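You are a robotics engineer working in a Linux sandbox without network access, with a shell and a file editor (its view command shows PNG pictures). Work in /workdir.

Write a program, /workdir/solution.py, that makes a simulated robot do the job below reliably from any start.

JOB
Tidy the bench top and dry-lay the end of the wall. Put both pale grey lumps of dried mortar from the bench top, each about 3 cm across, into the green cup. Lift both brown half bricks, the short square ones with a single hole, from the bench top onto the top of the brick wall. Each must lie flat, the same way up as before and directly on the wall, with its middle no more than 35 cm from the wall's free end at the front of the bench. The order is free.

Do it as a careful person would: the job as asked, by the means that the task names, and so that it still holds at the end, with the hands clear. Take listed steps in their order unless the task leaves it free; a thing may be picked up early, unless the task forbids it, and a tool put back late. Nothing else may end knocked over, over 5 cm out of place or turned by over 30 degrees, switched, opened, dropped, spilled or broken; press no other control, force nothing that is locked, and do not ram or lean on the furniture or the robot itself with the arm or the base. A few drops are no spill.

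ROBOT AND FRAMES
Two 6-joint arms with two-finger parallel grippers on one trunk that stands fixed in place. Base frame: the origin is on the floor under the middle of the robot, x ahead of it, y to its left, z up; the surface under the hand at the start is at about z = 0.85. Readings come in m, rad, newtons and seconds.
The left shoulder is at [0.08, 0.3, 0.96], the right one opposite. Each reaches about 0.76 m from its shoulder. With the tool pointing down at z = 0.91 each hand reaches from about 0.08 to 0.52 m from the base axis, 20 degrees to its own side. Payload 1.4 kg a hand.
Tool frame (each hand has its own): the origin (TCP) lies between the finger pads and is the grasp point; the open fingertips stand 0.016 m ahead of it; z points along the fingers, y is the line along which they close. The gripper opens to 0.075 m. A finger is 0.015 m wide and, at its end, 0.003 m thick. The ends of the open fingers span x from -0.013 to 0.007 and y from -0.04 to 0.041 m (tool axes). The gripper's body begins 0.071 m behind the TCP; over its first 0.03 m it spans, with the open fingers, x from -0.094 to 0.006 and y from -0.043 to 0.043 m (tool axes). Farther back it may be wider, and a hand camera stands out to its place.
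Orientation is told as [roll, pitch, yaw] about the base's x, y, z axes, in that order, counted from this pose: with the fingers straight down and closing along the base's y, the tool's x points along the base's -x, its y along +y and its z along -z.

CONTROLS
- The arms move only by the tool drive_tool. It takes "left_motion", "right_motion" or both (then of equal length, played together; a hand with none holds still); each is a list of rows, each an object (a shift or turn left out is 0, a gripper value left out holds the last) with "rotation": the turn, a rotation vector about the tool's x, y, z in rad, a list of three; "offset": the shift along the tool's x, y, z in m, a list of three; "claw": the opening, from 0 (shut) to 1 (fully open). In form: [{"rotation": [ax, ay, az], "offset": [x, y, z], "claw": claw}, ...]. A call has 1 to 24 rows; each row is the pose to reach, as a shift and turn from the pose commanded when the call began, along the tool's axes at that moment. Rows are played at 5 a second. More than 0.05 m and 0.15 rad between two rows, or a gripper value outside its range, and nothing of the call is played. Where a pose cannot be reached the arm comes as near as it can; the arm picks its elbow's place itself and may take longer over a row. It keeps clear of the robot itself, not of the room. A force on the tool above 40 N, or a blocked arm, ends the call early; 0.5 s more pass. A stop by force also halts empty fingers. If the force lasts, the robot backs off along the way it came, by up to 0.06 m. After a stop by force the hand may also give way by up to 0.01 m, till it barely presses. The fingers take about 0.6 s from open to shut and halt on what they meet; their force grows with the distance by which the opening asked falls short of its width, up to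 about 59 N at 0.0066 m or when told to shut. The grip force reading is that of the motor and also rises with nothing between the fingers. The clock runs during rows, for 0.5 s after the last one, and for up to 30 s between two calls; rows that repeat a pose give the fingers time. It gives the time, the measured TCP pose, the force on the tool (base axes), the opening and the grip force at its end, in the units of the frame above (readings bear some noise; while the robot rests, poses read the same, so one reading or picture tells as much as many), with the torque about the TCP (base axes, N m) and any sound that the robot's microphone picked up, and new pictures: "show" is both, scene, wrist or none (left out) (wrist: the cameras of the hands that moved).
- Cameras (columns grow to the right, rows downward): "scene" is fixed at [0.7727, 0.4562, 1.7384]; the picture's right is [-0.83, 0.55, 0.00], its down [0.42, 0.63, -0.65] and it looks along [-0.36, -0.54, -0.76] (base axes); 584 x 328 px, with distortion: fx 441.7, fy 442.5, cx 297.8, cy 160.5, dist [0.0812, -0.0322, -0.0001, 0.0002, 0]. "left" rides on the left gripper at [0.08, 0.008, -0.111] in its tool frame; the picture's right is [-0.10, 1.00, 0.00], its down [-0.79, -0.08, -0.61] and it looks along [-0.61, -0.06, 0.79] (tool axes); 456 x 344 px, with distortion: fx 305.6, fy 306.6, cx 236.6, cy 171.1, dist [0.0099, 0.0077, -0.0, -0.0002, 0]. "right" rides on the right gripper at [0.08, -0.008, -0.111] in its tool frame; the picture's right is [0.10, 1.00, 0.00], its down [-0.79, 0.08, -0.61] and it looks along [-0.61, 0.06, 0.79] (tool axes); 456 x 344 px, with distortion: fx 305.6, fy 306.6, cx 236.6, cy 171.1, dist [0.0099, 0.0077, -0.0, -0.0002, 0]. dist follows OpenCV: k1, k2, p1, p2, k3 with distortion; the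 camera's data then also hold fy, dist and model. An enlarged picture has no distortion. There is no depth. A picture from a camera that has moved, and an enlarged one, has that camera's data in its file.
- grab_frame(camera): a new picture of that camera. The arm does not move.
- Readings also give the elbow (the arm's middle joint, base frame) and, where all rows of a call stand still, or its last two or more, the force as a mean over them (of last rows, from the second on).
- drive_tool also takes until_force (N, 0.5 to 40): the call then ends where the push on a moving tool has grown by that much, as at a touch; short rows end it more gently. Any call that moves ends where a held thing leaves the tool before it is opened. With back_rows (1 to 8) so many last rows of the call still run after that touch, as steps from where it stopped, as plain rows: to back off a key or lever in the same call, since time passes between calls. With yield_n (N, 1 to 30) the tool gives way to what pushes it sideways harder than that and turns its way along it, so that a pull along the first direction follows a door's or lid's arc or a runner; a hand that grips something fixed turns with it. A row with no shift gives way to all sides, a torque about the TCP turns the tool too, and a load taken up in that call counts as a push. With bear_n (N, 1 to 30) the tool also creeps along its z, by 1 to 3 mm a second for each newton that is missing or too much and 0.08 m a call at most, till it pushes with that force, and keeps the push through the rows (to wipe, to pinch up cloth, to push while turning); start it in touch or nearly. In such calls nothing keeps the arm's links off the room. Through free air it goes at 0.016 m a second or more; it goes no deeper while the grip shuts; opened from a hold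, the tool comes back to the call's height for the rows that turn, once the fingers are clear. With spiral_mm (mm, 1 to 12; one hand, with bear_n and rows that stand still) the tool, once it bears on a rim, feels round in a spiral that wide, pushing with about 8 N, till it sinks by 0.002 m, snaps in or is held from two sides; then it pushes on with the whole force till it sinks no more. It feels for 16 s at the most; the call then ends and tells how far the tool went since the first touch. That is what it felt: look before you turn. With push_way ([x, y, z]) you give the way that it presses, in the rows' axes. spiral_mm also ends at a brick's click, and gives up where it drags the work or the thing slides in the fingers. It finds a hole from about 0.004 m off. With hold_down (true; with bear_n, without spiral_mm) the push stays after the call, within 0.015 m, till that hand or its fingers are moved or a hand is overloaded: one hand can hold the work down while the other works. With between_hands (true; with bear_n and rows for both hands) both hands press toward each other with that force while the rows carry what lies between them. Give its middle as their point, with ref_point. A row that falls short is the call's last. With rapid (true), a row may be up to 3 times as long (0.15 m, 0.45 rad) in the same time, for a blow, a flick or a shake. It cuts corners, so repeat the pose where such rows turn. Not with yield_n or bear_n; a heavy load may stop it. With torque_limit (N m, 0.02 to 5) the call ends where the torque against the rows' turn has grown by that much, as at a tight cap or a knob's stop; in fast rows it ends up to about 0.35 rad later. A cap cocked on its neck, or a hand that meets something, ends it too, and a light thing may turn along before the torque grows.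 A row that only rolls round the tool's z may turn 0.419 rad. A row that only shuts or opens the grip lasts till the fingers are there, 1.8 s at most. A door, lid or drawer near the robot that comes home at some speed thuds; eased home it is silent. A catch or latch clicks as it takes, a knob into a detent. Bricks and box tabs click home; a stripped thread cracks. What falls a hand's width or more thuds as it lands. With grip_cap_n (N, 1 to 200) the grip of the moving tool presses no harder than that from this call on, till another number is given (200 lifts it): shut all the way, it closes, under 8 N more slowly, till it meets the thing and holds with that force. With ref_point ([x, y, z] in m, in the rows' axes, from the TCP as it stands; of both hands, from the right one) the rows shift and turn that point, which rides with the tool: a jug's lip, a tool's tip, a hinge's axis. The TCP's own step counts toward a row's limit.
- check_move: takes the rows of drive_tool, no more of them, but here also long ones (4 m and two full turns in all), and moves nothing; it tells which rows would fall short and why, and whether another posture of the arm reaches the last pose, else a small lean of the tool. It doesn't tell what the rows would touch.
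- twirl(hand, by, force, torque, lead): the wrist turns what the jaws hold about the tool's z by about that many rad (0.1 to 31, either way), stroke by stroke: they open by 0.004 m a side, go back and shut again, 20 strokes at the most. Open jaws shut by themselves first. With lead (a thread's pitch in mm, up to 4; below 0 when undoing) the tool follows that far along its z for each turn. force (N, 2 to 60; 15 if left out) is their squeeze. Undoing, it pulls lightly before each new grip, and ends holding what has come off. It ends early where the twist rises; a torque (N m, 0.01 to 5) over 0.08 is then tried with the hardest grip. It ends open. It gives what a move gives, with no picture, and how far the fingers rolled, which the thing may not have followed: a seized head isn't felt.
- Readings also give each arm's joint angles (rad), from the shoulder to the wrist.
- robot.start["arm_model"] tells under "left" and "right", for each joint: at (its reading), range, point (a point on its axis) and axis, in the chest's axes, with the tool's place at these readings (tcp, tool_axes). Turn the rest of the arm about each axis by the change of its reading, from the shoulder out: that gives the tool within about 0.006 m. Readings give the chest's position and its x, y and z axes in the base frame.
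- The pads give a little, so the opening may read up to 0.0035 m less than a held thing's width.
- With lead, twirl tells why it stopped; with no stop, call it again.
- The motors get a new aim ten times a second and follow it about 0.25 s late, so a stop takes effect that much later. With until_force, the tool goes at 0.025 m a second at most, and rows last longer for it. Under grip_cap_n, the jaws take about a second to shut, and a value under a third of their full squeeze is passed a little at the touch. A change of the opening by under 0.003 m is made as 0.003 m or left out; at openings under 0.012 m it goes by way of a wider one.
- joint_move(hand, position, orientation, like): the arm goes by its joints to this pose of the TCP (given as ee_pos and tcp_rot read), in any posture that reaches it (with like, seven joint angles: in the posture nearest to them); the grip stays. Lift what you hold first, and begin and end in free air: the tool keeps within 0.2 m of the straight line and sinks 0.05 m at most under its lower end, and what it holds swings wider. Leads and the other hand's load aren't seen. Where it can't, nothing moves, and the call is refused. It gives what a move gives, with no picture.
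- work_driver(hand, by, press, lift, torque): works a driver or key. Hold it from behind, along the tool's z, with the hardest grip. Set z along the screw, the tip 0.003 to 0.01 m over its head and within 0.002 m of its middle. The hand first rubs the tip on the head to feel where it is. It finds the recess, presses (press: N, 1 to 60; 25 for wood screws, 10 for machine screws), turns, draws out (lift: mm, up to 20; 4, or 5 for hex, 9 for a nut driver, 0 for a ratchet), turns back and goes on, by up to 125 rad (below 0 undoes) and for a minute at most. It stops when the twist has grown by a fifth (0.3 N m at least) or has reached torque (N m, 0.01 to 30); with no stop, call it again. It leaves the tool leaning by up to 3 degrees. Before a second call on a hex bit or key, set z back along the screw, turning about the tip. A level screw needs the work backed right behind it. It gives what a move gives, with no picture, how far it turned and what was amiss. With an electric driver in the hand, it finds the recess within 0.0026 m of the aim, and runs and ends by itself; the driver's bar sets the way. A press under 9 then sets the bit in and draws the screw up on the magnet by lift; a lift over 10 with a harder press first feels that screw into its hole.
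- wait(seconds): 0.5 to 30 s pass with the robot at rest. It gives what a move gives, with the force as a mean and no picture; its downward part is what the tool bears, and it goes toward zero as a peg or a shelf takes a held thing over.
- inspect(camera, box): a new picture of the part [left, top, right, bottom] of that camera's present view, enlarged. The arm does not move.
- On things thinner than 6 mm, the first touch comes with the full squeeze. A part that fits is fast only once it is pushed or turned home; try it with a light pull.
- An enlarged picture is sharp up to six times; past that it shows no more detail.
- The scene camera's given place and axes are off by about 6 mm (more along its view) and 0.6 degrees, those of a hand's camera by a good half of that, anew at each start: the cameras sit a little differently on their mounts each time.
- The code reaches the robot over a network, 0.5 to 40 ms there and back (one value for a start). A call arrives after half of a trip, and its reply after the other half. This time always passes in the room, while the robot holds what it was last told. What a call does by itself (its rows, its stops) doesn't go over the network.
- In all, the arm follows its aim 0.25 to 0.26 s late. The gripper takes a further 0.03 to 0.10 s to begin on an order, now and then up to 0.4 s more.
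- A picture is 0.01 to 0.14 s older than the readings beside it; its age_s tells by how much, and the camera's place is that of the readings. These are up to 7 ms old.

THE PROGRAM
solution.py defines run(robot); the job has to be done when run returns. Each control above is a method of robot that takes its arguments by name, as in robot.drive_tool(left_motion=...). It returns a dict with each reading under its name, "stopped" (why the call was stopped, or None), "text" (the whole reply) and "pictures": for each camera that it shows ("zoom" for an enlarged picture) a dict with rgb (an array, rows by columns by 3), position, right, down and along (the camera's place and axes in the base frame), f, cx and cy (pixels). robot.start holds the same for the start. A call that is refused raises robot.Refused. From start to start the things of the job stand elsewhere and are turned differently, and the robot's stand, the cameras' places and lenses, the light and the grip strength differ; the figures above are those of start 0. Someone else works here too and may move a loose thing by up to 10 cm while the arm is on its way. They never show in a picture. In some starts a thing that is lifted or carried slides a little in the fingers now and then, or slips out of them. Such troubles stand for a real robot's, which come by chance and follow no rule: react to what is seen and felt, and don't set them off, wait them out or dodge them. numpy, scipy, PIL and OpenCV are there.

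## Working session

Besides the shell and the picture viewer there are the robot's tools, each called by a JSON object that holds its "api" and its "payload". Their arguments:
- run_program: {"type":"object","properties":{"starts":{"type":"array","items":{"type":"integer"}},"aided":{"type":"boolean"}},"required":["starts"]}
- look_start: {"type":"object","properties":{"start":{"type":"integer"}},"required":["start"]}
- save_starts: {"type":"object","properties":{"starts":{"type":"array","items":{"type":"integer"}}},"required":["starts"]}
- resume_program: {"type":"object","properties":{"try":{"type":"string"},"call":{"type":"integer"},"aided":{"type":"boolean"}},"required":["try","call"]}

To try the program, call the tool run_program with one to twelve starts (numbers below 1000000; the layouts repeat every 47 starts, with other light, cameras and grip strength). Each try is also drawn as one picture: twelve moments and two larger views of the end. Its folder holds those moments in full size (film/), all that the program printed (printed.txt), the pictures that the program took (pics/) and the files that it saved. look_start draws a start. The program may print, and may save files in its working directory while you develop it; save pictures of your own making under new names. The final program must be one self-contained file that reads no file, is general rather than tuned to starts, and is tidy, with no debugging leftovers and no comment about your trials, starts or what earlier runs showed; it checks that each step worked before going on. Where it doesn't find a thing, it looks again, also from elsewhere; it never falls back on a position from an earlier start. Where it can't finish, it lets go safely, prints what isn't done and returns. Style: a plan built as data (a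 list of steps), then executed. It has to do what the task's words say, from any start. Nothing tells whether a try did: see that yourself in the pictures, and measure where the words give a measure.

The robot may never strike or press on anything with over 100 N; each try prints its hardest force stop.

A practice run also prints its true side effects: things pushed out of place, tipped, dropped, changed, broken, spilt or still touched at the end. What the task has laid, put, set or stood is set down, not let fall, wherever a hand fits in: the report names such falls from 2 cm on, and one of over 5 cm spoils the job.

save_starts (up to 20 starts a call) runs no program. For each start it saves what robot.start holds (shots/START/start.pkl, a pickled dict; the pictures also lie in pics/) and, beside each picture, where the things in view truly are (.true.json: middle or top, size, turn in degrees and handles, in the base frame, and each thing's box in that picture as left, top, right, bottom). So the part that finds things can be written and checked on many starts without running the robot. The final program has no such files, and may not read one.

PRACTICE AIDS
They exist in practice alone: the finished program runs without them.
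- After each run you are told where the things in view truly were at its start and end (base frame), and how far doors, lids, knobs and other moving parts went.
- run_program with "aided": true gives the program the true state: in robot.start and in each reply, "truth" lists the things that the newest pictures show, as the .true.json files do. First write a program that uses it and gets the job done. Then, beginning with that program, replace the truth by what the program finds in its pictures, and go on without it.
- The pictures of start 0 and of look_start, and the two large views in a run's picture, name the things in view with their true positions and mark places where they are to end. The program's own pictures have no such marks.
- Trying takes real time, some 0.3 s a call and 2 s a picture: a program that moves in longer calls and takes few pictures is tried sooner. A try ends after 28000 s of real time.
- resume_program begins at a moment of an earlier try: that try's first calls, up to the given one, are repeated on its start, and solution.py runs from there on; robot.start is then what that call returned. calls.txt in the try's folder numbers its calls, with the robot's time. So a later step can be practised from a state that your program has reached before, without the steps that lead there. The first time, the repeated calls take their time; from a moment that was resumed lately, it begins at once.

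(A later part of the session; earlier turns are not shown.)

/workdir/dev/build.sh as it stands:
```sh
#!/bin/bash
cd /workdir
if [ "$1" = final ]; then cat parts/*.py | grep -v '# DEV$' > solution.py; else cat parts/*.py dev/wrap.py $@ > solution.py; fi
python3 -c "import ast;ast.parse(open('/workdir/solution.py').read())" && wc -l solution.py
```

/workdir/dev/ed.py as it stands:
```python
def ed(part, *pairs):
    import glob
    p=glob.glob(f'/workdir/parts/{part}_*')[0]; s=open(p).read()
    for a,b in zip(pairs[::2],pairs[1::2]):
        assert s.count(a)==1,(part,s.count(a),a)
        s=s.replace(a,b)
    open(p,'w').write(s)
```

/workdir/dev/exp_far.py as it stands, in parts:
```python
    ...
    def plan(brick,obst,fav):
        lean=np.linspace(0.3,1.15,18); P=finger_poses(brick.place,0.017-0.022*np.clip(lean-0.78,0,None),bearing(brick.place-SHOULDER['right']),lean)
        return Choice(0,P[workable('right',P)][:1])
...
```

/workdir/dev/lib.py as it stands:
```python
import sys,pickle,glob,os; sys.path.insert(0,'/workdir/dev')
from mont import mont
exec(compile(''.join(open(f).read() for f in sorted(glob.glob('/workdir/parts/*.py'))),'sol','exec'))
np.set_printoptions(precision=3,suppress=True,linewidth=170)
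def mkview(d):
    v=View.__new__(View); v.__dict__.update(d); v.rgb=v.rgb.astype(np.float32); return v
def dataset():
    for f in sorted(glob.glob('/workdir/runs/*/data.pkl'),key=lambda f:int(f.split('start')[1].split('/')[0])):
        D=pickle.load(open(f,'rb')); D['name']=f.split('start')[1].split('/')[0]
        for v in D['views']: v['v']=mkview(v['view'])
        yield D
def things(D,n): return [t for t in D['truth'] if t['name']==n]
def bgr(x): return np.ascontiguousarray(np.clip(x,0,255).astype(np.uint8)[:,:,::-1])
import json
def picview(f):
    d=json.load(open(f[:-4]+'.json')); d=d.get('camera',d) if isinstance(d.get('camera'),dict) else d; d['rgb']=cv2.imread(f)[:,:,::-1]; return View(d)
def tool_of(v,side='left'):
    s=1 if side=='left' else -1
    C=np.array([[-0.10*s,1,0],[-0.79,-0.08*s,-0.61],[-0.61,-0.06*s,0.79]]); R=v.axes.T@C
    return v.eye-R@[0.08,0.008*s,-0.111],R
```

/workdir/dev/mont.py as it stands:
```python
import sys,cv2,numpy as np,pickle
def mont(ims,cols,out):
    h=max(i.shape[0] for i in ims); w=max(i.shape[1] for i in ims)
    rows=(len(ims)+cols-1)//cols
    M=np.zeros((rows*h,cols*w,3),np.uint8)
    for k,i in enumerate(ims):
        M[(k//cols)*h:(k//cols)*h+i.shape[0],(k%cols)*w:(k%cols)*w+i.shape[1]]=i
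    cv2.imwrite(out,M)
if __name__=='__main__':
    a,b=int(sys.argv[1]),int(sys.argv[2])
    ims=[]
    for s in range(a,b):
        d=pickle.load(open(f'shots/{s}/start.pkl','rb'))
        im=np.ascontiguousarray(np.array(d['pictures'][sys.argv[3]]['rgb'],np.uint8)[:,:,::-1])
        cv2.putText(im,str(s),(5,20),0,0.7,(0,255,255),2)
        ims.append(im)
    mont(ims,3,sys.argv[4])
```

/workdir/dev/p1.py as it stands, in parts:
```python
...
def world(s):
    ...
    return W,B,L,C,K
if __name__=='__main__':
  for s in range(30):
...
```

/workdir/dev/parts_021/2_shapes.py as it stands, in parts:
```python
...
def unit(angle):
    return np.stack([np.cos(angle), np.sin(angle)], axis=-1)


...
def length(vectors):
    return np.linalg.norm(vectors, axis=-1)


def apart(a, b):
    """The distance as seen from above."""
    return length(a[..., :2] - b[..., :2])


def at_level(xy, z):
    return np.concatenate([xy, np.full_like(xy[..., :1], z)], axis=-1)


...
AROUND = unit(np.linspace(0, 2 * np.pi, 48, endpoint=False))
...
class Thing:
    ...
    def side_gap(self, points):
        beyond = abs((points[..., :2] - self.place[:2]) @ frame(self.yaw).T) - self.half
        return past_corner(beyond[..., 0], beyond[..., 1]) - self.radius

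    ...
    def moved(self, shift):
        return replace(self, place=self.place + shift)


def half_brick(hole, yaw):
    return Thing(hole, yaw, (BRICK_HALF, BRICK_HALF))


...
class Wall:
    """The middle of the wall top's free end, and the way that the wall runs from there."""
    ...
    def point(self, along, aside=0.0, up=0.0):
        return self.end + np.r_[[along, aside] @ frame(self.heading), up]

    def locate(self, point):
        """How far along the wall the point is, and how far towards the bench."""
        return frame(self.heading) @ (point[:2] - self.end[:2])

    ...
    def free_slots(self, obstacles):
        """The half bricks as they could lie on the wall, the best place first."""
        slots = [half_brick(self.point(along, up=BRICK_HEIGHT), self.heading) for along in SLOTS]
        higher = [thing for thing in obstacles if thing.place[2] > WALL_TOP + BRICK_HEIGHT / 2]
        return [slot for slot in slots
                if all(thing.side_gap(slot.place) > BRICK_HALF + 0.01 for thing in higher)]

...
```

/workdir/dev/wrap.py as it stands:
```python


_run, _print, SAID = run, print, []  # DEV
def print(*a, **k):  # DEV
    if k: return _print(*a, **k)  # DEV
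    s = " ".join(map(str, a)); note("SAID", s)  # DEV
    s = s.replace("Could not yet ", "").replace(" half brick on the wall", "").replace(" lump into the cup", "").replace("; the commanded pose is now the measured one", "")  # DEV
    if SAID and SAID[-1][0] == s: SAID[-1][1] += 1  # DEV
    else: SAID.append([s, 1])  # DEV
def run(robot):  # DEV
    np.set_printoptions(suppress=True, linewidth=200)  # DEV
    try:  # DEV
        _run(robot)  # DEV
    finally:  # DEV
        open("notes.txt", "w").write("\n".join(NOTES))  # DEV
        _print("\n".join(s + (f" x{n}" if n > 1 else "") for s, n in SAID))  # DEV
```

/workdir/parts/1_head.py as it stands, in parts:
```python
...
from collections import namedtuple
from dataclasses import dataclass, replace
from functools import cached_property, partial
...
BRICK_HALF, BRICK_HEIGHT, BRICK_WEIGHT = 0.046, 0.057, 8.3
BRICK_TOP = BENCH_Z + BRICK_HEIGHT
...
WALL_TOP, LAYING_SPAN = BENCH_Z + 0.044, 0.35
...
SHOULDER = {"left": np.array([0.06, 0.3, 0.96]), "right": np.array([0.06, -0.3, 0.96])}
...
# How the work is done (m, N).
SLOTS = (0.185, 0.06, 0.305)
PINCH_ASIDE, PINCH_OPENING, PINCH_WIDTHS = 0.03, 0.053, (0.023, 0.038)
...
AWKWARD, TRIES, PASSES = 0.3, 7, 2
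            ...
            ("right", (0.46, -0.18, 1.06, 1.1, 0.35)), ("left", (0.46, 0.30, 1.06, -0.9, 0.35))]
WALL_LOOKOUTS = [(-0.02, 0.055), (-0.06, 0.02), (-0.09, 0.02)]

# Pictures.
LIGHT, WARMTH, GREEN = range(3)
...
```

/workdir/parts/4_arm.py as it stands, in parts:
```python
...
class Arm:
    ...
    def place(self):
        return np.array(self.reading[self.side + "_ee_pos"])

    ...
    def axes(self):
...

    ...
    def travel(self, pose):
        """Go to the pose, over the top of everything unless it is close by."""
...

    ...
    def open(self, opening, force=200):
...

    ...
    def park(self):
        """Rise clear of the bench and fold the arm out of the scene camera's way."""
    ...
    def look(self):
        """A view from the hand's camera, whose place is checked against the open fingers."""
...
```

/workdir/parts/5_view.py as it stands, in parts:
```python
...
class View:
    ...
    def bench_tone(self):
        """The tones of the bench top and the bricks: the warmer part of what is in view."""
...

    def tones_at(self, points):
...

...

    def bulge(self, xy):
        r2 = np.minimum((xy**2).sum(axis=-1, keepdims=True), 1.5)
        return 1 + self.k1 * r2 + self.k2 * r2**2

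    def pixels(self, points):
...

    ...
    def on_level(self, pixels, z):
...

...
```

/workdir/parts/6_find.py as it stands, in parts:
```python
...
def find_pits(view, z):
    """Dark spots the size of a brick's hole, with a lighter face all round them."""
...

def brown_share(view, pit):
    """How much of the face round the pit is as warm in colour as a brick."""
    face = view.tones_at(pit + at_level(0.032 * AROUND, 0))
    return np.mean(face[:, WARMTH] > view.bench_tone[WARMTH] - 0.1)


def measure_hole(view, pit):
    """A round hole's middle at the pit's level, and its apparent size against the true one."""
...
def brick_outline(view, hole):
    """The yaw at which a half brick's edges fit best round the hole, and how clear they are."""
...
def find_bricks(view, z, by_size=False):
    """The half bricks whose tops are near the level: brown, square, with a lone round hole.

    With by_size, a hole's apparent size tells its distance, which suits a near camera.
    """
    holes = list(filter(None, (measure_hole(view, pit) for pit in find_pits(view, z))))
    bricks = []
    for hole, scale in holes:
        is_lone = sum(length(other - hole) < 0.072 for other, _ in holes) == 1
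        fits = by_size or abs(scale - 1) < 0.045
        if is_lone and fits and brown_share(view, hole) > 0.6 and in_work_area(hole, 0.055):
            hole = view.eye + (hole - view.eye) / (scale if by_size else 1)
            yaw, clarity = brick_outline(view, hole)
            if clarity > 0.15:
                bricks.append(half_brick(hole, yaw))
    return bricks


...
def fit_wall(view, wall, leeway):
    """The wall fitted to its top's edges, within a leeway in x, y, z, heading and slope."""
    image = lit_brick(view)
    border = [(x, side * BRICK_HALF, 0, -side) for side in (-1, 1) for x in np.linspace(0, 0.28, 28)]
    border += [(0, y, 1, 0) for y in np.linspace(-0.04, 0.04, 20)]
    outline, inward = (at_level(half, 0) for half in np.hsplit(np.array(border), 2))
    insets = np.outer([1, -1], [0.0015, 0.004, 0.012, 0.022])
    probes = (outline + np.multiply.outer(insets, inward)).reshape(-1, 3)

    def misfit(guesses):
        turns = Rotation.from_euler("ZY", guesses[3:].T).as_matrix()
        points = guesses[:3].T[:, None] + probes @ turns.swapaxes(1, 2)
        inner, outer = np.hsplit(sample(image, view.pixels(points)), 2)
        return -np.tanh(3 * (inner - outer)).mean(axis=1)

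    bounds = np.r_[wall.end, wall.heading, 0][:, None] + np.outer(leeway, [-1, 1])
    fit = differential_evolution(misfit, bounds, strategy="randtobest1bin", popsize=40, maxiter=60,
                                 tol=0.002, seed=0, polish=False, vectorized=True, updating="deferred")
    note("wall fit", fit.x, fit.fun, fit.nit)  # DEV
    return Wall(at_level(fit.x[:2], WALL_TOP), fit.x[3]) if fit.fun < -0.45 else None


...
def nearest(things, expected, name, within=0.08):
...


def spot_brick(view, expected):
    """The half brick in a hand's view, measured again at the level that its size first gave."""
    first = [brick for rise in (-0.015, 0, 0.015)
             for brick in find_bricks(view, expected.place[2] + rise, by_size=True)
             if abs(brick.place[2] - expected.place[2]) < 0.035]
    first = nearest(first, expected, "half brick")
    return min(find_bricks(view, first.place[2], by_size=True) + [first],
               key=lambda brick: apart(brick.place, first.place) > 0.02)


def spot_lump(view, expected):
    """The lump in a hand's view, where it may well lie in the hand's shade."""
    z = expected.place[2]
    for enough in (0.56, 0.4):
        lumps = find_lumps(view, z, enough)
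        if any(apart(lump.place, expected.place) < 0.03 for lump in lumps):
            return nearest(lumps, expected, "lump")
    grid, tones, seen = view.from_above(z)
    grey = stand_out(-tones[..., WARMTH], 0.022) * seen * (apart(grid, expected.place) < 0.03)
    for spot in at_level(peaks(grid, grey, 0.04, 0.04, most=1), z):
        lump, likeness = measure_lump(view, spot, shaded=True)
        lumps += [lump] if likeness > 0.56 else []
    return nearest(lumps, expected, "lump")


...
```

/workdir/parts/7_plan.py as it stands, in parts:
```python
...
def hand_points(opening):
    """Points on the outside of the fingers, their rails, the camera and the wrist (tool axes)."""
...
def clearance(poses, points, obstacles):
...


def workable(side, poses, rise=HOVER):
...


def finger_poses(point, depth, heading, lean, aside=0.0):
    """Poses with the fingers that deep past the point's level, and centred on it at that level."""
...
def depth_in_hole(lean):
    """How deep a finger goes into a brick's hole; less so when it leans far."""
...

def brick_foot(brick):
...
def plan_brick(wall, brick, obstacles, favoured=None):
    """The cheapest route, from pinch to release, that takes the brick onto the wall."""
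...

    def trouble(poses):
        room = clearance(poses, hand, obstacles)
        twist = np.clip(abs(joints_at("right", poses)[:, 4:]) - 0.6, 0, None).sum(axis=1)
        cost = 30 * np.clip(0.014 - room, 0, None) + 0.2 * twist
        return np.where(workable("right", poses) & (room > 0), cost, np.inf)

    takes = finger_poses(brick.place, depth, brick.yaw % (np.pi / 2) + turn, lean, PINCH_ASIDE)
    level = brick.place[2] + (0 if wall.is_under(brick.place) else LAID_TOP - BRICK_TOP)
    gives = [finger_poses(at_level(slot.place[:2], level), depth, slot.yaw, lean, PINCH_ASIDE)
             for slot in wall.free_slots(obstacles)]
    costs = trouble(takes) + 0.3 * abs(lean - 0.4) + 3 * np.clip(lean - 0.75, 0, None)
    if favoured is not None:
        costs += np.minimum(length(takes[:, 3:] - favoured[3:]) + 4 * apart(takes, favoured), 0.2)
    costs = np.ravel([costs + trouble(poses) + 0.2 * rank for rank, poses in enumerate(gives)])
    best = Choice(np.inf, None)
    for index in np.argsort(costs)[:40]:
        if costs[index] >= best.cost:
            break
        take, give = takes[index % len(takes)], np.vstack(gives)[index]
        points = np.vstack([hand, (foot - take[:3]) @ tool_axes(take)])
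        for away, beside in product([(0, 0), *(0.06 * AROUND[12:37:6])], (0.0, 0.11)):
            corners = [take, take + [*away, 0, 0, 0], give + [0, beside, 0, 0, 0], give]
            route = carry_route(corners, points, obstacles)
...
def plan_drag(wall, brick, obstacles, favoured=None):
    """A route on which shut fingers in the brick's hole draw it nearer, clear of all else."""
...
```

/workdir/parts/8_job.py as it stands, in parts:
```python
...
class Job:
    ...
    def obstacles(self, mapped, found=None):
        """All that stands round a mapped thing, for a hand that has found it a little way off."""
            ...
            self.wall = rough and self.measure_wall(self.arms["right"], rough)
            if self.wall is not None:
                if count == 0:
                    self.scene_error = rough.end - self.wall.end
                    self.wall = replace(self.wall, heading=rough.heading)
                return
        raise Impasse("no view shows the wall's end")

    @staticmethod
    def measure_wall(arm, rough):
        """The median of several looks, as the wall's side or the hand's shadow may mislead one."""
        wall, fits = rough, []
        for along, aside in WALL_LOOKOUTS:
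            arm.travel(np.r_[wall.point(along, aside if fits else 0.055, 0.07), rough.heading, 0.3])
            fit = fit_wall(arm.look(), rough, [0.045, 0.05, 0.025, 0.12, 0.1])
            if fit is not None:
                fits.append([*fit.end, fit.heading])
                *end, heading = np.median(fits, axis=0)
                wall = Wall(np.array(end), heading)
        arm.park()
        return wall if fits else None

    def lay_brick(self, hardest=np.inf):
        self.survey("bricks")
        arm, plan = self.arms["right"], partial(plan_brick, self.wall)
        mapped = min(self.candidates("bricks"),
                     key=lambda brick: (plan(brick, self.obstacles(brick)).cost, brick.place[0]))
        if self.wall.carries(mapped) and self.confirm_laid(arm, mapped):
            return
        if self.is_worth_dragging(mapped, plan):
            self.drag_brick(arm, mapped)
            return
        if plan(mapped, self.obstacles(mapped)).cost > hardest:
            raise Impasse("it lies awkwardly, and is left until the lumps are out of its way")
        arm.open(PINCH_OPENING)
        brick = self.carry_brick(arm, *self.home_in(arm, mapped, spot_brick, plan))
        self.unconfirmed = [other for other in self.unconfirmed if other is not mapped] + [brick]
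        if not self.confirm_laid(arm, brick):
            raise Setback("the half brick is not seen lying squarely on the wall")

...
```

View /workdir/dev/m.png

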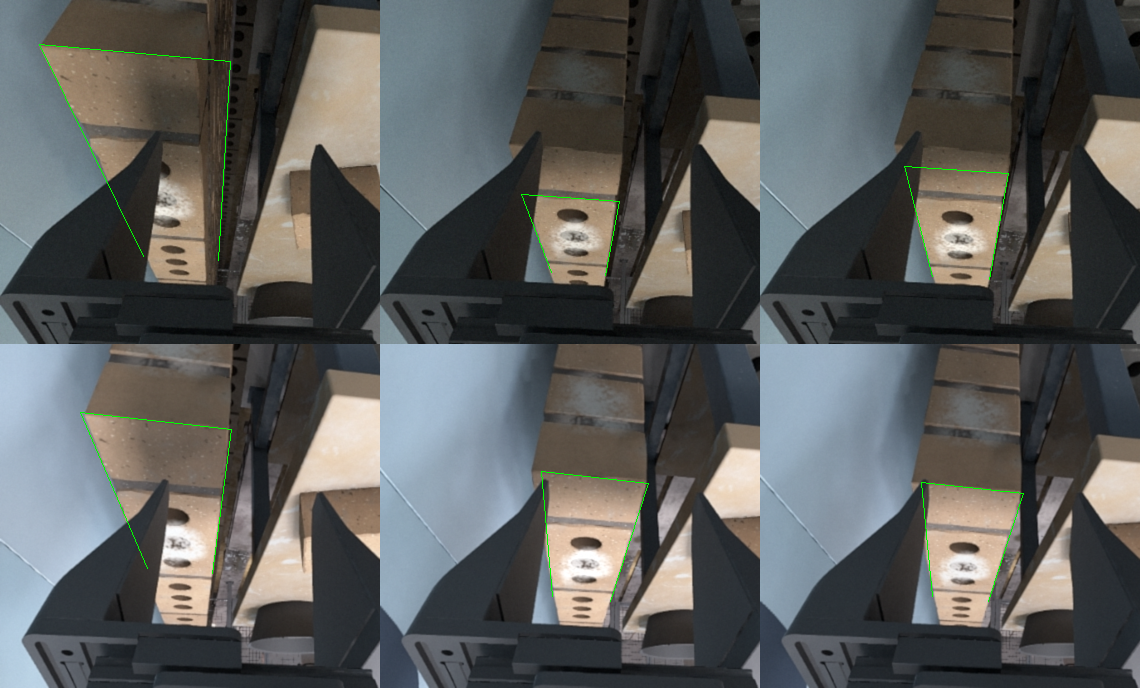

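```bash
cd /workdir && cat >> dev/ed.py <<'EOF'
def cut(part,a,b,new=''):
    import glob
    p=glob.glob(f'/workdir/parts/{part}_*')[0]; s=open(p).read(); i=s.index(a); j=s.index(b,i); open(p,'w').write(s[:i]+new+s[j:])
EOF
cat > dev/e7.py <<'EOF'
from ed import *
cut(8,'    @staticmethod\n    def measure_wall','    def lay_brick','''    @staticmethod
    def measure_wall(arm, rough):
        """The end as seen from beside it, out of the hand's shade; the middle line from above."""
        def seen_from(wall, along, aside):
            arm.travel(np.r_[wall.point(along, aside, 0.07), rough.heading, 0.3])
            return fit_wall(arm.look(), wall, [0.04, 0.05, 0.025, 0.12, 0.1])

        beside = seen_from(rough, -0.02, 0.06)
        above = beside and seen_from(beside, -0.04, 0.02)
        arm.park()
        return above and replace(above, end=above.point(above.locate(beside.end)[0]))

''')
ed(1,'WALL_LOOKOUTS = [(-0.02, 0.055), (-0.06, 0.02), (-0.09, 0.02)]\n','')
ed(6,'''    return Wall(at_level(fit.x[:2], WALL_TOP), fit.x[3]) if fit.fun < -0.45 else None''','''    end = view.on_level(view.pixels(fit.x[:3]), WALL_TOP)
    return Wall(end, fit.x[3]) if fit.fun < -0.45 else None''')
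EOF
cd dev && python3 e7.py && cd ..; grep "^survey\|^spotted" runs/025_start56/notes.txt | head -7 | cut -c1-330; cat dev/p3.py; python3 - <<'EOF'
exec(open('/workdir/dev/lib.py').read())
ims=[]
for f in sorted(glob.glob('runs/025_start55/pics/*right.png')):
    v=picview(f); p,M=tool_of(v,'right')
    if p[0]>0.58 and p[1]>-.16 and len(ims)<2: print(f,p); ims.append(cv2.imread(f))
mont(ims,2,'dev/m.png')
EOF
```

```text
survey {'bricks': [[0.566, -0.029, 0.907], [0.522, -0.189, 0.907]], 'lumps': [[0.495, 0.123, 0.859], [0.61, 0.092, 0.859]], 'cups': [[0.584, 0.237, 0.935]], 'blocks': [[0.744, 0.038, 0.907], [0.741, 0.091, 0.907], [0.722, 0.289, 0.925]]}
spotted [ 0.5081 -0.1769  0.908 ] 1.2566 mapped [ 0.5218 -0.1894  0.907 ]
spotted [ 0.5654 -0.145   0.911 ] 1.2915 mapped [ 0.5218 -0.1894  0.907 ]
survey {'bricks': [[0.566, -0.029, 0.907], [0.579, -0.16, 0.907]], 'lumps': [[0.496, 0.124, 0.859], [0.61, 0.093, 0.859]], 'cups': [[0.584, 0.237, 0.935]], 'blocks': [[0.741, 0.091, 0.907], [0.744, 0.038, 0.907], [0.722, 0.289, 0.925]]}
spotted [ 0.5538 -0.009   0.9122] 0.7679 mapped [ 0.5657 -0.0287  0.907 ]
spotted [ 0.5509 -0.0081  0.9127] 0.7679 mapped [ 0.5657 -0.0287  0.907 ]
spotted [ 0.5505 -0.0081  0.9116] 0.7679 mapped [ 0.5657 -0.0287  0.907 ]
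exec(open('/workdir/dev/p1.py').read().split("if __name__")[0])
for s in range(30):
    W,B,L,C,K=world(s); t0=time.time(); laid=[]; out=f'{s:2}'
    d=lambda p:'NONE' if p.route is None else f"c{p.cost:.2f} h{np.degrees(p.route[0,3]):.0f} l{np.degrees(p.route[0,4]):.0f} s{W.locate(p.route[-1])[0]:.2f} up{p.route[:,2].max()-p.route[0,2]:.3f}"
    for it in range(5):
        if not B: break
        ob=lambda b:[x for x in B+L+C+K+laid+W.obstacles() if x is not b]; plan=partial(plan_brick,W)
        b=min(B,key=lambda b:(plan(b,ob(b)).cost,b.place[0])); p=plan(b,ob(b))
        if p.cost>AWKWARD:
            g=plan_drag(W,b,ob(b)).route
            if g is not None and plan(b.moved((g[1]-g[0])[:3]),ob(b)).cost<=p.cost-0.1:
                B.remove(b); B.append(b.moved((g[1]-g[0])[:3]*0.85)); out+=f' | ({d(p)}) DRAG {(g[1]-g[0])[:2]}'; continue
        out+=' | '+d(p); B.remove(b)
        if p.route is not None: laid.append(min(W.free_slots(laid),key=lambda q:apart(q.place,p.route[-1])))
    print(out)
runs/025_start55/pics/072_right.png [ 0.591 -0.147  1.006]
runs/025_start55/pics/075_right.png [ 0.698 -0.099  0.969]
```

View /workdir/dev/m.png

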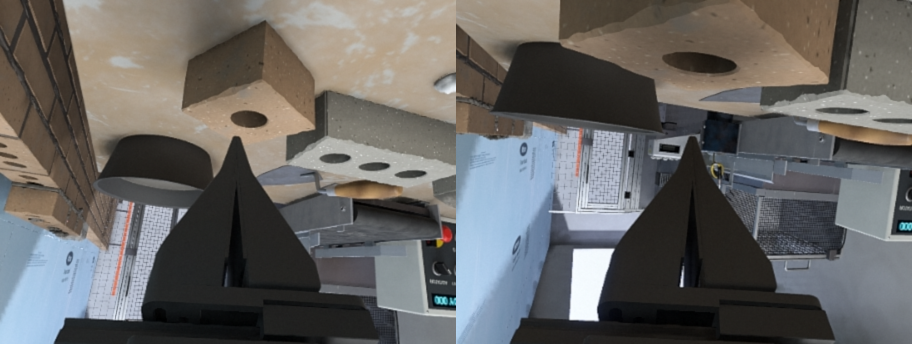

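```bash
cd /workdir && cat > dev/e8.py <<'EOF'
from ed import *
ed(5,'''    def bulge(self, xy):''','''    def tilted(self, angle, pivot):
        """The same picture, supposing that the camera was pitched that much more about the pivot."""
        turn, view = Rotation.from_rotvec(angle * self.axes[0]), copy(self)
        view.eye, view.axes = pivot + turn.apply(self.eye - pivot), turn.apply(self.axes)
        return view

    def bulge(self, xy):''')
ed(1,'from dataclasses','from copy import copy\nfrom dataclasses')
cut(6,'def spot_brick','def spot_lump','''def spot_brick(view, expected):
    """The half brick in a hand's view, though the hand's height and lean be a little off."""
    for tilt in (0.0, -0.05, 0.05, -0.1, 0.1):
        tilted = view.tilted(tilt, expected.place)
        bricks = [brick for rise in (-0.015, 0, 0.015)
                  for brick in find_bricks(tilted, expected.place[2] + rise, by_size=True)
                  if length((brick.place - expected.place) * [1, 1, 2]) < 0.08]
        if bricks:
            break
    first = nearest(bricks, expected, "half brick")
    return min(find_bricks(tilted, first.place[2], by_size=True) + [first],
               key=lambda brick: apart(brick.place, first.place) > 0.02)


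''')
EOF
cd dev && python3 e8.py && cd ..; python3 - <<'EOF'
exec(open('/workdir/dev/lib.py').read())
v=picview('runs/025_start55/pics/075_right.png'); v.eye+=tool_of(v,'right')[1]@[.001,.0008,.0029]; e=np.array([0.7131,-0.0942,0.9225])
for t in (0,-.05,.05,-.1,.1):
    print(t,[[ (b.place,round(float(b.yaw),2)) for b in find_bricks(v.tilted(t,e),e[2]+r,True)] for r in (-.015,-.007,0,.007,.015)])
W=Wall(np.array([.479,-.394,WALL_TOP]),0.0)
for dx in (0,-.01,-.02):
  W=Wall(np.array([.479+dx,-.394,WALL_TOP]),0.0); laid=[half_brick(W.point(.059,.004,BRICK_HEIGHT),.017)]
  lean=np.linspace(0.15,1.0,18); g=finger_poses(W.point(.185,0,BRICK_HEIGHT),depth_in_hole(lean),0,lean,PINCH_ASIDE)
  print(lean[workable('right',g)],clearance(g,hand_points(PINCH_OPENING),laid+W.obstacles())[-6:], plan_brick(W,half_brick(np.array([0.5442,-0.1892,0.9094]),1.4137),laid+W.obstacles()).cost)
EOF
```

```text
0 [[], [], [], [], []]
-0.05 [[], [], [], [], []]
0.05 [[], [], [], [], []]
-0.1 [[], [], [], [], []]
0.1 [[], [], [], [], []]
[0.8  0.85 0.9  0.95 1.  ] [-0.002 -0.009 -0.016 -0.022 -0.028 -0.03 ] inf
[0.75 0.8  0.85 0.9  0.95 1.  ] [-0.002 -0.009 -0.016 -0.022 -0.028 -0.03 ] 0.5506579248914771
[0.75 0.8  0.85 0.9  0.95 1.  ] [-0.002 -0.009 -0.016 -0.022 -0.028 -0.03 ] 0.5493415950504227
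```

```bash
cd /workdir && python3 - <<'EOF'
exec(open('/workdir/dev/lib.py').read())
v0=picview('runs/025_start55/pics/075_right.png'); v0.eye+=tool_of(v0,'right')[1]@[.001,.0008,.0029]; e=np.array([0.7131,-0.0942,0.9225]); print(v0.eye,v0.bench_tone)
for t in (0,-.05,.05):
    v=v0.tilted(t,e)
    for r in (-.015,-.007,0):
        for p in find_pits(v,e[2]+r)[:2]:
            h=measure_hole(v,p)
            print(t,r,p,h,brown_share(v,p), h and brick_outline(v,v.eye+(h[0]-v.eye)/h[1]))
EOF
```

```text
[ 0.572 -0.146  0.952] [4.588 0.424 0.019]
0 -0.015 [ 0.77  -0.07   0.907] None 0.14583333333333334 None
0 -0.015 [0.74  0.016 0.907] None 0.08333333333333333 None
0 -0.007 [ 0.738 -0.082  0.915] (array([ 0.738, -0.084,  0.915]), np.float64(1.203028230633346)) 0.0 (np.float64(0.9599310885968813), np.float64(0.2687146546283621))
0 0 [ 0.706 -0.094  0.922] (array([ 0.707, -0.096,  0.922]), np.float64(0.9842317486941671)) 0.041666666666666664 (np.float64(0.9599310885968813), np.float64(0.2748411911519517))
0 0 [0.8   0.092 0.922] None 0.0 None
-0.05 -0.015 [0.766 0.044 0.907] None 0.08333333333333333 None
-0.05 -0.015 [ 0.71  -0.014  0.907] None 0.22916666666666666 None
-0.05 -0.007 [ 0.74  -0.08   0.915] None 0.1875 None
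-0.05 -0.007 [ 0.714 -0.008  0.915] None 0.10416666666666667 None
-0.05 0 [ 0.708 -0.094  0.922] None 0.0 None
0.05 -0.015 [ 0.76  -0.074  0.907] None 0.0 None
0.05 -0.015 [ 0.708 -0.016  0.907] None 0.16666666666666666 None
0.05 -0.007 [ 0.73  -0.084  0.915] (array([ 0.733, -0.086,  0.915]), np.float64(1.1781332816981773)) 0.020833333333333332 (np.float64(0.9773843811168246), np.float64(0.3717185258455705))
0.05 -0.007 [0.802 0.088 0.915] None 0.0 None
0.05 0 [ 0.706 -0.094  0.922] (array([ 0.708, -0.095,  0.922]), np.float64(0.9967402909969079)) 0.041666666666666664 (np.float64(0.9773843811168246), np.float64(0.38358039359185636))
0.05 0 [0.766 0.05  0.922] (array([0.766, 0.048, 0.922]), np.float64(1.1080180567144893)) 0.0 (np.float64(1.5184364492350666), np.float64(0.05266834892216393))
```

```bash
cd /workdir && cat > dev/e9.py <<'EOF'
from ed import *
ed(6,'''    for tilt in (0.0, -0.05, 0.05, -0.1, 0.1):''','''    leeway = min(0.015, 0.3 * (view.eye[2] - expected.place[2]))
    for tilt in (0.0, -0.06, 0.06):''','for rise in (-0.015, 0, 0.015)','for rise in (-leeway, 0, leeway)',
'def brown_share(view, pit):','def brown_share(view, pit, slack=0.1):','view.bench_tone[WARMTH] - 0.1)\n','view.bench_tone[WARMTH] - slack)\n',
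'''        if is_lone and fits and brown_share(view, hole) > 0.6 and in_work''','''        is_brown = brown_share(view, hole, 0.2 if by_size else 0.1) > 0.6
        if is_lone and fits and is_brown and in_work''')
ed(1,'SLOTS = (0.185, 0.06, 0.305)','SLOTS = (0.175, 0.055, 0.295)')
ed(7,'''    def trouble(poses):
        room = clearance(poses, hand, obstacles)''','''    def trouble(poses, *added):
        room = clearance(poses, hand, [*obstacles, *added])''',
'''    gives = [finger_poses(at_level(slot.place[:2], level), depth, slot.yaw, lean, PINCH_ASIDE)
             for slot in wall.free_slots(obstacles)]
''','''    slots = wall.free_slots(obstacles)
    gives = [finger_poses(at_level(slot.place[:2], level), depth, slot.yaw, lean, PINCH_ASIDE)
             for slot in slots]
    at_slots = [trouble(poses) + 0.2 * rank for rank, poses in enumerate(gives)]
    if len(slots) == len(SLOTS):
        # Filling the near slot first may bar the way to the far one.
        at_slots[1] += min(trouble(gives[0], slots[1].moved([0, 0, 0.006])).min(), 2)
''','''    costs = np.ravel([costs + trouble(poses) + 0.2 * rank for rank, poses in enumerate(gives)])
''','''    costs = np.ravel([costs + at_slot for at_slot in at_slots])
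''')
EOF
cd dev && python3 e9.py && cd ..; OMP_NUM_THREADS=1 python3 dev/p3.py | cut -c1-200; python3 - <<'EOF'
exec(open('/workdir/dev/lib.py').read())
G=[];B=[]
for D in list(dataset())[::2]:
    for v in D['views']:
        v=v['v']
        for p in find_pits(v,BRICK_TOP):
            if measure_hole(v,p):
                w=np.percentile(v.tones_at(p+at_level(.032*AROUND,0))[:,WARMTH],40)-v.bench_tone[WARMTH]
                if any(apart(np.array(t['centre']),p)<.09 for t in D['truth'] if 'block' in t['name']) and not any(apart(np.array(t['centre']),p)<.04 for t in things(D,'half brick')): G.append(w)
print(len(G),np.percentile(G,[0,50,90,99,100]))
EOF
```

```text
77 [-0.361 -0.174 -0.141 -0.093 -0.088]Traceback (most recent call last):
  File "/workdir/dev/p3.py", line 3, in <module>
    W,B,L,C,K=world(s); t0=time.time(); laid=[]; out=f'{s:2}'
              ~~~~~^^^
  File "<string>", line 12, in world
NameError: name 'LUMP_RADIUS' is not defined
```

```bash
cd /workdir && cat > dev/e10.py <<'EOF'
from ed import *
ed(6,'def brown_share(view, pit, slack=0.1):','def brown_share(view, pit):','view.bench_tone[WARMTH] - slack)\n','view.bench_tone[WARMTH] - 0.1)\n',
'''brown_share(view, hole, 0.2 if by_size else 0.1) > 0.6''','''is_grazing or brown_share(view, hole) > 0.6''',
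'''    bricks = []
    for hole, scale''','''    bricks, is_grazing = [], view.eye[2] < z + 0.075
    for hole, scale''','''which suits a near camera.
''','''which suits a near camera.
    A grazing view shows too little of the bench for colours to be judged.
''')
EOF
cd dev && python3 e10.py && cd ..; sed -i 's/LUMP_RADIUS/0.015/' dev/p1.py; OMP_NUM_THREADS=1 python3 dev/p3.py | cut -c1-170; dev/build.sh
```

```text
 0 | c0.03 h9 l23 s0.17 up0.074 | c0.11 h0 l34 s0.05 up0.074
 1 | c0.03 h16 l23 s0.17 up0.074 | c0.03 h0 l23 s0.05 up0.074
 2 | c0.06 h38 l26 s0.17 up0.074 | c0.07 h4 l29 s0.05 up0.074
 3 | c0.08 h47 l32 s0.17 up0.074 | c0.14 h2 l43 s0.05 up0.074
 4 | c0.05 h-3 l26 s0.17 up0.074 | c0.04 h58 l23 s0.05 up0.074
 5 | c0.07 h59 l23 s0.17 up0.074 | (NONE) DRAG [-0.084 -0.055] | c0.12 h0 l37 s0.05 up0.074
 6 | c0.04 h52 l23 s0.17 up0.074 | c0.07 h41 l26 s0.05 up0.074
 7 | c0.12 h13 l40 s0.17 up0.074 | c0.09 h34 l34 s0.05 up0.074
 8 | c0.12 h26 l40 s0.17 up0.074 | (NONE) DRAG [-0.096 -0.029] | c0.14 h59 l40 s0.05 up0.074
 9 | c0.12 h-18 l40 s0.17 up0.074 | c0.08 h45 l32 s0.05 up0.074
10 | c0.03 h5 l23 s0.17 up0.074 | c0.03 h4 l23 s0.05 up0.074
11 | c0.03 h21 l23 s0.17 up0.074 | c0.07 h80 l23 s0.05 up0.074
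12 | c0.03 h17 l23 s0.17 up0.074 | c0.08 h16 l32 s0.05 up0.074
13 | c0.12 h22 l40 s0.17 up0.074 | (c0.48 h0 l49 s0.05 up0.074) DRAG [ 0.009 -0.1  ] | c0.13 h0 l40 s0.05 up0.074
14 | c0.03 h7 l23 s0.17 up0.074 | c0.05 h-7 l26 s0.05 up0.074
15 | c0.03 h3 l23 s0.17 up0.074 | c0.19 h72 l40 s0.05 up0.074
16 | c0.03 h58 l23 s0.17 up0.074 | c0.04 h2 l23 s0.05 up0.074
17 | c0.09 h-21 l32 s0.17 up0.074 | (NONE) DRAG [-0.096 -0.027] | c0.05 h3 l26 s0.05 up0.074
18 | c0.03 h-16 l23 s0.17 up0.074 | c0.04 h-5 l23 s0.05 up0.074
19 | c0.03 h16 l23 s0.17 up0.074 | c0.08 h27 l32 s0.05 up0.074
20 | c0.03 h39 l23 s0.17 up0.074 | c0.14 h69 l37 s0.05 up0.074
21 | c0.03 h34 l23 s0.17 up0.074 | c0.05 h9 l26 s0.05 up0.074
22 | c0.03 h5 l23 s0.17 up0.074 | c0.07 h52 l29 s0.05 up0.074
23 | c0.05 h-29 l23 s0.17 up0.074 | c0.03 h22 l23 s0.05 up0.074
24 | c0.12 h19 l40 s0.17 up0.074 | c0.12 h31 l40 s0.05 up0.074
25 | c0.12 h37 l40 s0.17 up0.074 | (c0.34 h73 l46 s0.05 up0.074) DRAG [-0.037 -0.093] | c0.12 h-17 l37 s0.05 up0.074
26 | c0.12 h-17 l40 s0.17 up0.074 | (NONE) DRAG [-0.056 -0.083] | c0.12 h-5 l40 s0.05 up0.074
27 | c0.03 h47 l23 s0.17 up0.074 | c0.06 h5 l26 s0.05 up0.074
28 | c0.03 h14 l23 s0.17 up0.074 | c0.09 h-9 l29 s0.05 up0.074
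29 | c0.03 h9 l23 s0.17 up0.074 | c0.05 h75 l23 s0.05 up0.074
1416 solution.py
```

```bash
cd /workdir && cat > dev/p4.py <<'EOF'
exec(open('/workdir/dev/p1.py').read().split("if __name__")[0])
from multiprocessing import Pool
def sim(n):
    s=n%30; rng=np.random.default_rng(n); W,B,L,C,K=world(s); laid=[]; W=replace(W,end=W.end+[rng.normal(0,.007),0,0])
    i=rng.integers(2)
    for _ in range(200):
        m=B[i].moved(np.r_[rng.uniform(.05,.1)*unit(rng.uniform(0,6.3)),0])
        if min(x.side_gap(brick_foot(m)).min() for x in [B[1-i]]+L+C+K)>0.008 and W.locate(m.place)[1]>.15 and W.locate(m.place)[0]>.04 and apart(m.place,SHOULDER['right'])<.68: B[i]=m; break
    dz=rng.normal(.003,.005); B=[b.moved([0,0,dz]) for b in B]; out=f'{n} s{s} {[b.place.round(3).tolist() for b in B]}'
    d=lambda p:'NONE' if p.route is None else f"c{p.cost:.2f} l{p.route[0,4]:.2f} s{W.locate(p.route[-1])[0]:.2f}"
    worst=0
    for it in range(8):
        if not B: break
        ob=lambda b:[x for x in B+[y.moved([0,0,dz]) for y in L+C+K+laid+W.obstacles()] if x is not b]; plan=partial(plan_brick,W)
        done=False
        for b in sorted(B,key=lambda b:(plan(b,ob(b)).cost,b.place[0])):
            p=plan(b,ob(b)); g=plan_drag(W,b,ob(b)).route
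            if g is not None and p.cost>AWKWARD and (p.cost==np.inf or plan(b.moved((g[1]-g[0])[:3]),ob(b)).cost<=p.cost-0.1):
                B.remove(b); B.append(b.moved((g[1]-g[0])[:3]*0.85)); out+=f' | DRAG'; done=True; break
            if p.cost>.5 and L: L=[]; out+=' | LUMPS'; done=True; break
            if p.route is not None:
                out+=' | '+d(p); B.remove(b); worst=max(worst,p.cost); laid.append(min(W.free_slots(laid),key=lambda q:apart(q.place,p.route[-1]))); done=True; break
        if not done: break
    return (9 if B else worst),out
if __name__=='__main__':
    O=Pool(8).map(sim,range(600)); print(np.histogram([o[0] for o in O],[0,.3,.5,1,8,10])[0])
    for o in sorted(O)[::-1][:14]: print(round(o[0],2),o[1])
EOF
OMP_NUM_THREADS=1 timeout 550 python3 dev/p4.py
```

```text
[597   3   0   0   0]
0.48 7 s7 [[0.611, -0.158, 0.908], [0.551, 0.103, 0.908]] | c0.12 l0.70 s0.17 | c0.48 l0.85 s0.05
0.48 397 s7 [[0.611, -0.158, 0.908], [0.547, 0.103, 0.908]] | c0.12 l0.70 s0.17 | c0.48 l0.85 s0.05
0.3 534 s24 [[0.624, -0.24, 0.913], [0.586, 0.003, 0.913]] | c0.30 l0.80 s0.17 | c0.14 l0.75 s0.05
0.26 77 s17 [[0.586, -0.257, 0.906], [0.704, -0.119, 0.906]] | c0.08 l0.55 s0.17 | DRAG | c0.26 l0.65 s0.05
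0.25 285 s15 [[0.622, -0.223, 0.906], [0.6, -0.111, 0.906]] | c0.25 l0.70 s0.17 | c0.11 l0.60 s0.05
0.21 416 s26 [[0.593, -0.149, 0.91], [0.561, -0.013, 0.91]] | c0.12 l0.70 s0.17 | c0.21 l0.75 s0.05
0.21 453 s3 [[0.539, -0.148, 0.906], [0.523, 0.058, 0.906]] | c0.09 l0.60 s0.17 | c0.21 l0.75 s0.05
0.2 205 s25 [[0.655, -0.196, 0.906], [0.692, -0.074, 0.906]] | c0.12 l0.70 s0.17 | DRAG | c0.20 l0.75 s0.05
0.2 116 s26 [[0.593, -0.149, 0.912], [0.552, -0.022, 0.912]] | c0.20 l0.70 s0.17 | c0.14 l0.75 s0.05
0.2 596 s26 [[0.593, -0.149, 0.912], [0.579, -0.028, 0.912]] | c0.20 l0.70 s0.17 | DRAG | c0.05 l0.45 s0.05
0.2 176 s26 [[0.593, -0.149, 0.907], [0.68, -0.048, 0.907]] | c0.20 l0.70 s0.17 | DRAG | c0.14 l0.75 s0.05
0.2 236 s26 [[0.593, -0.149, 0.902], [0.556, -0.019, 0.902]] | c0.20 l0.70 s0.17 | c0.14 l0.75 s0.05
0.2 85 s25 [[0.655, -0.196, 0.905], [0.572, -0.094, 0.905]] | c0.20 l0.75 s0.17 | c0.14 l0.70 s0.05
0.2 260 s20 [[0.641, -0.169, 0.91], [0.582, -0.058, 0.91]] | c0.20 l0.65 s0.17 | c0.13 l0.65 s0.05
```

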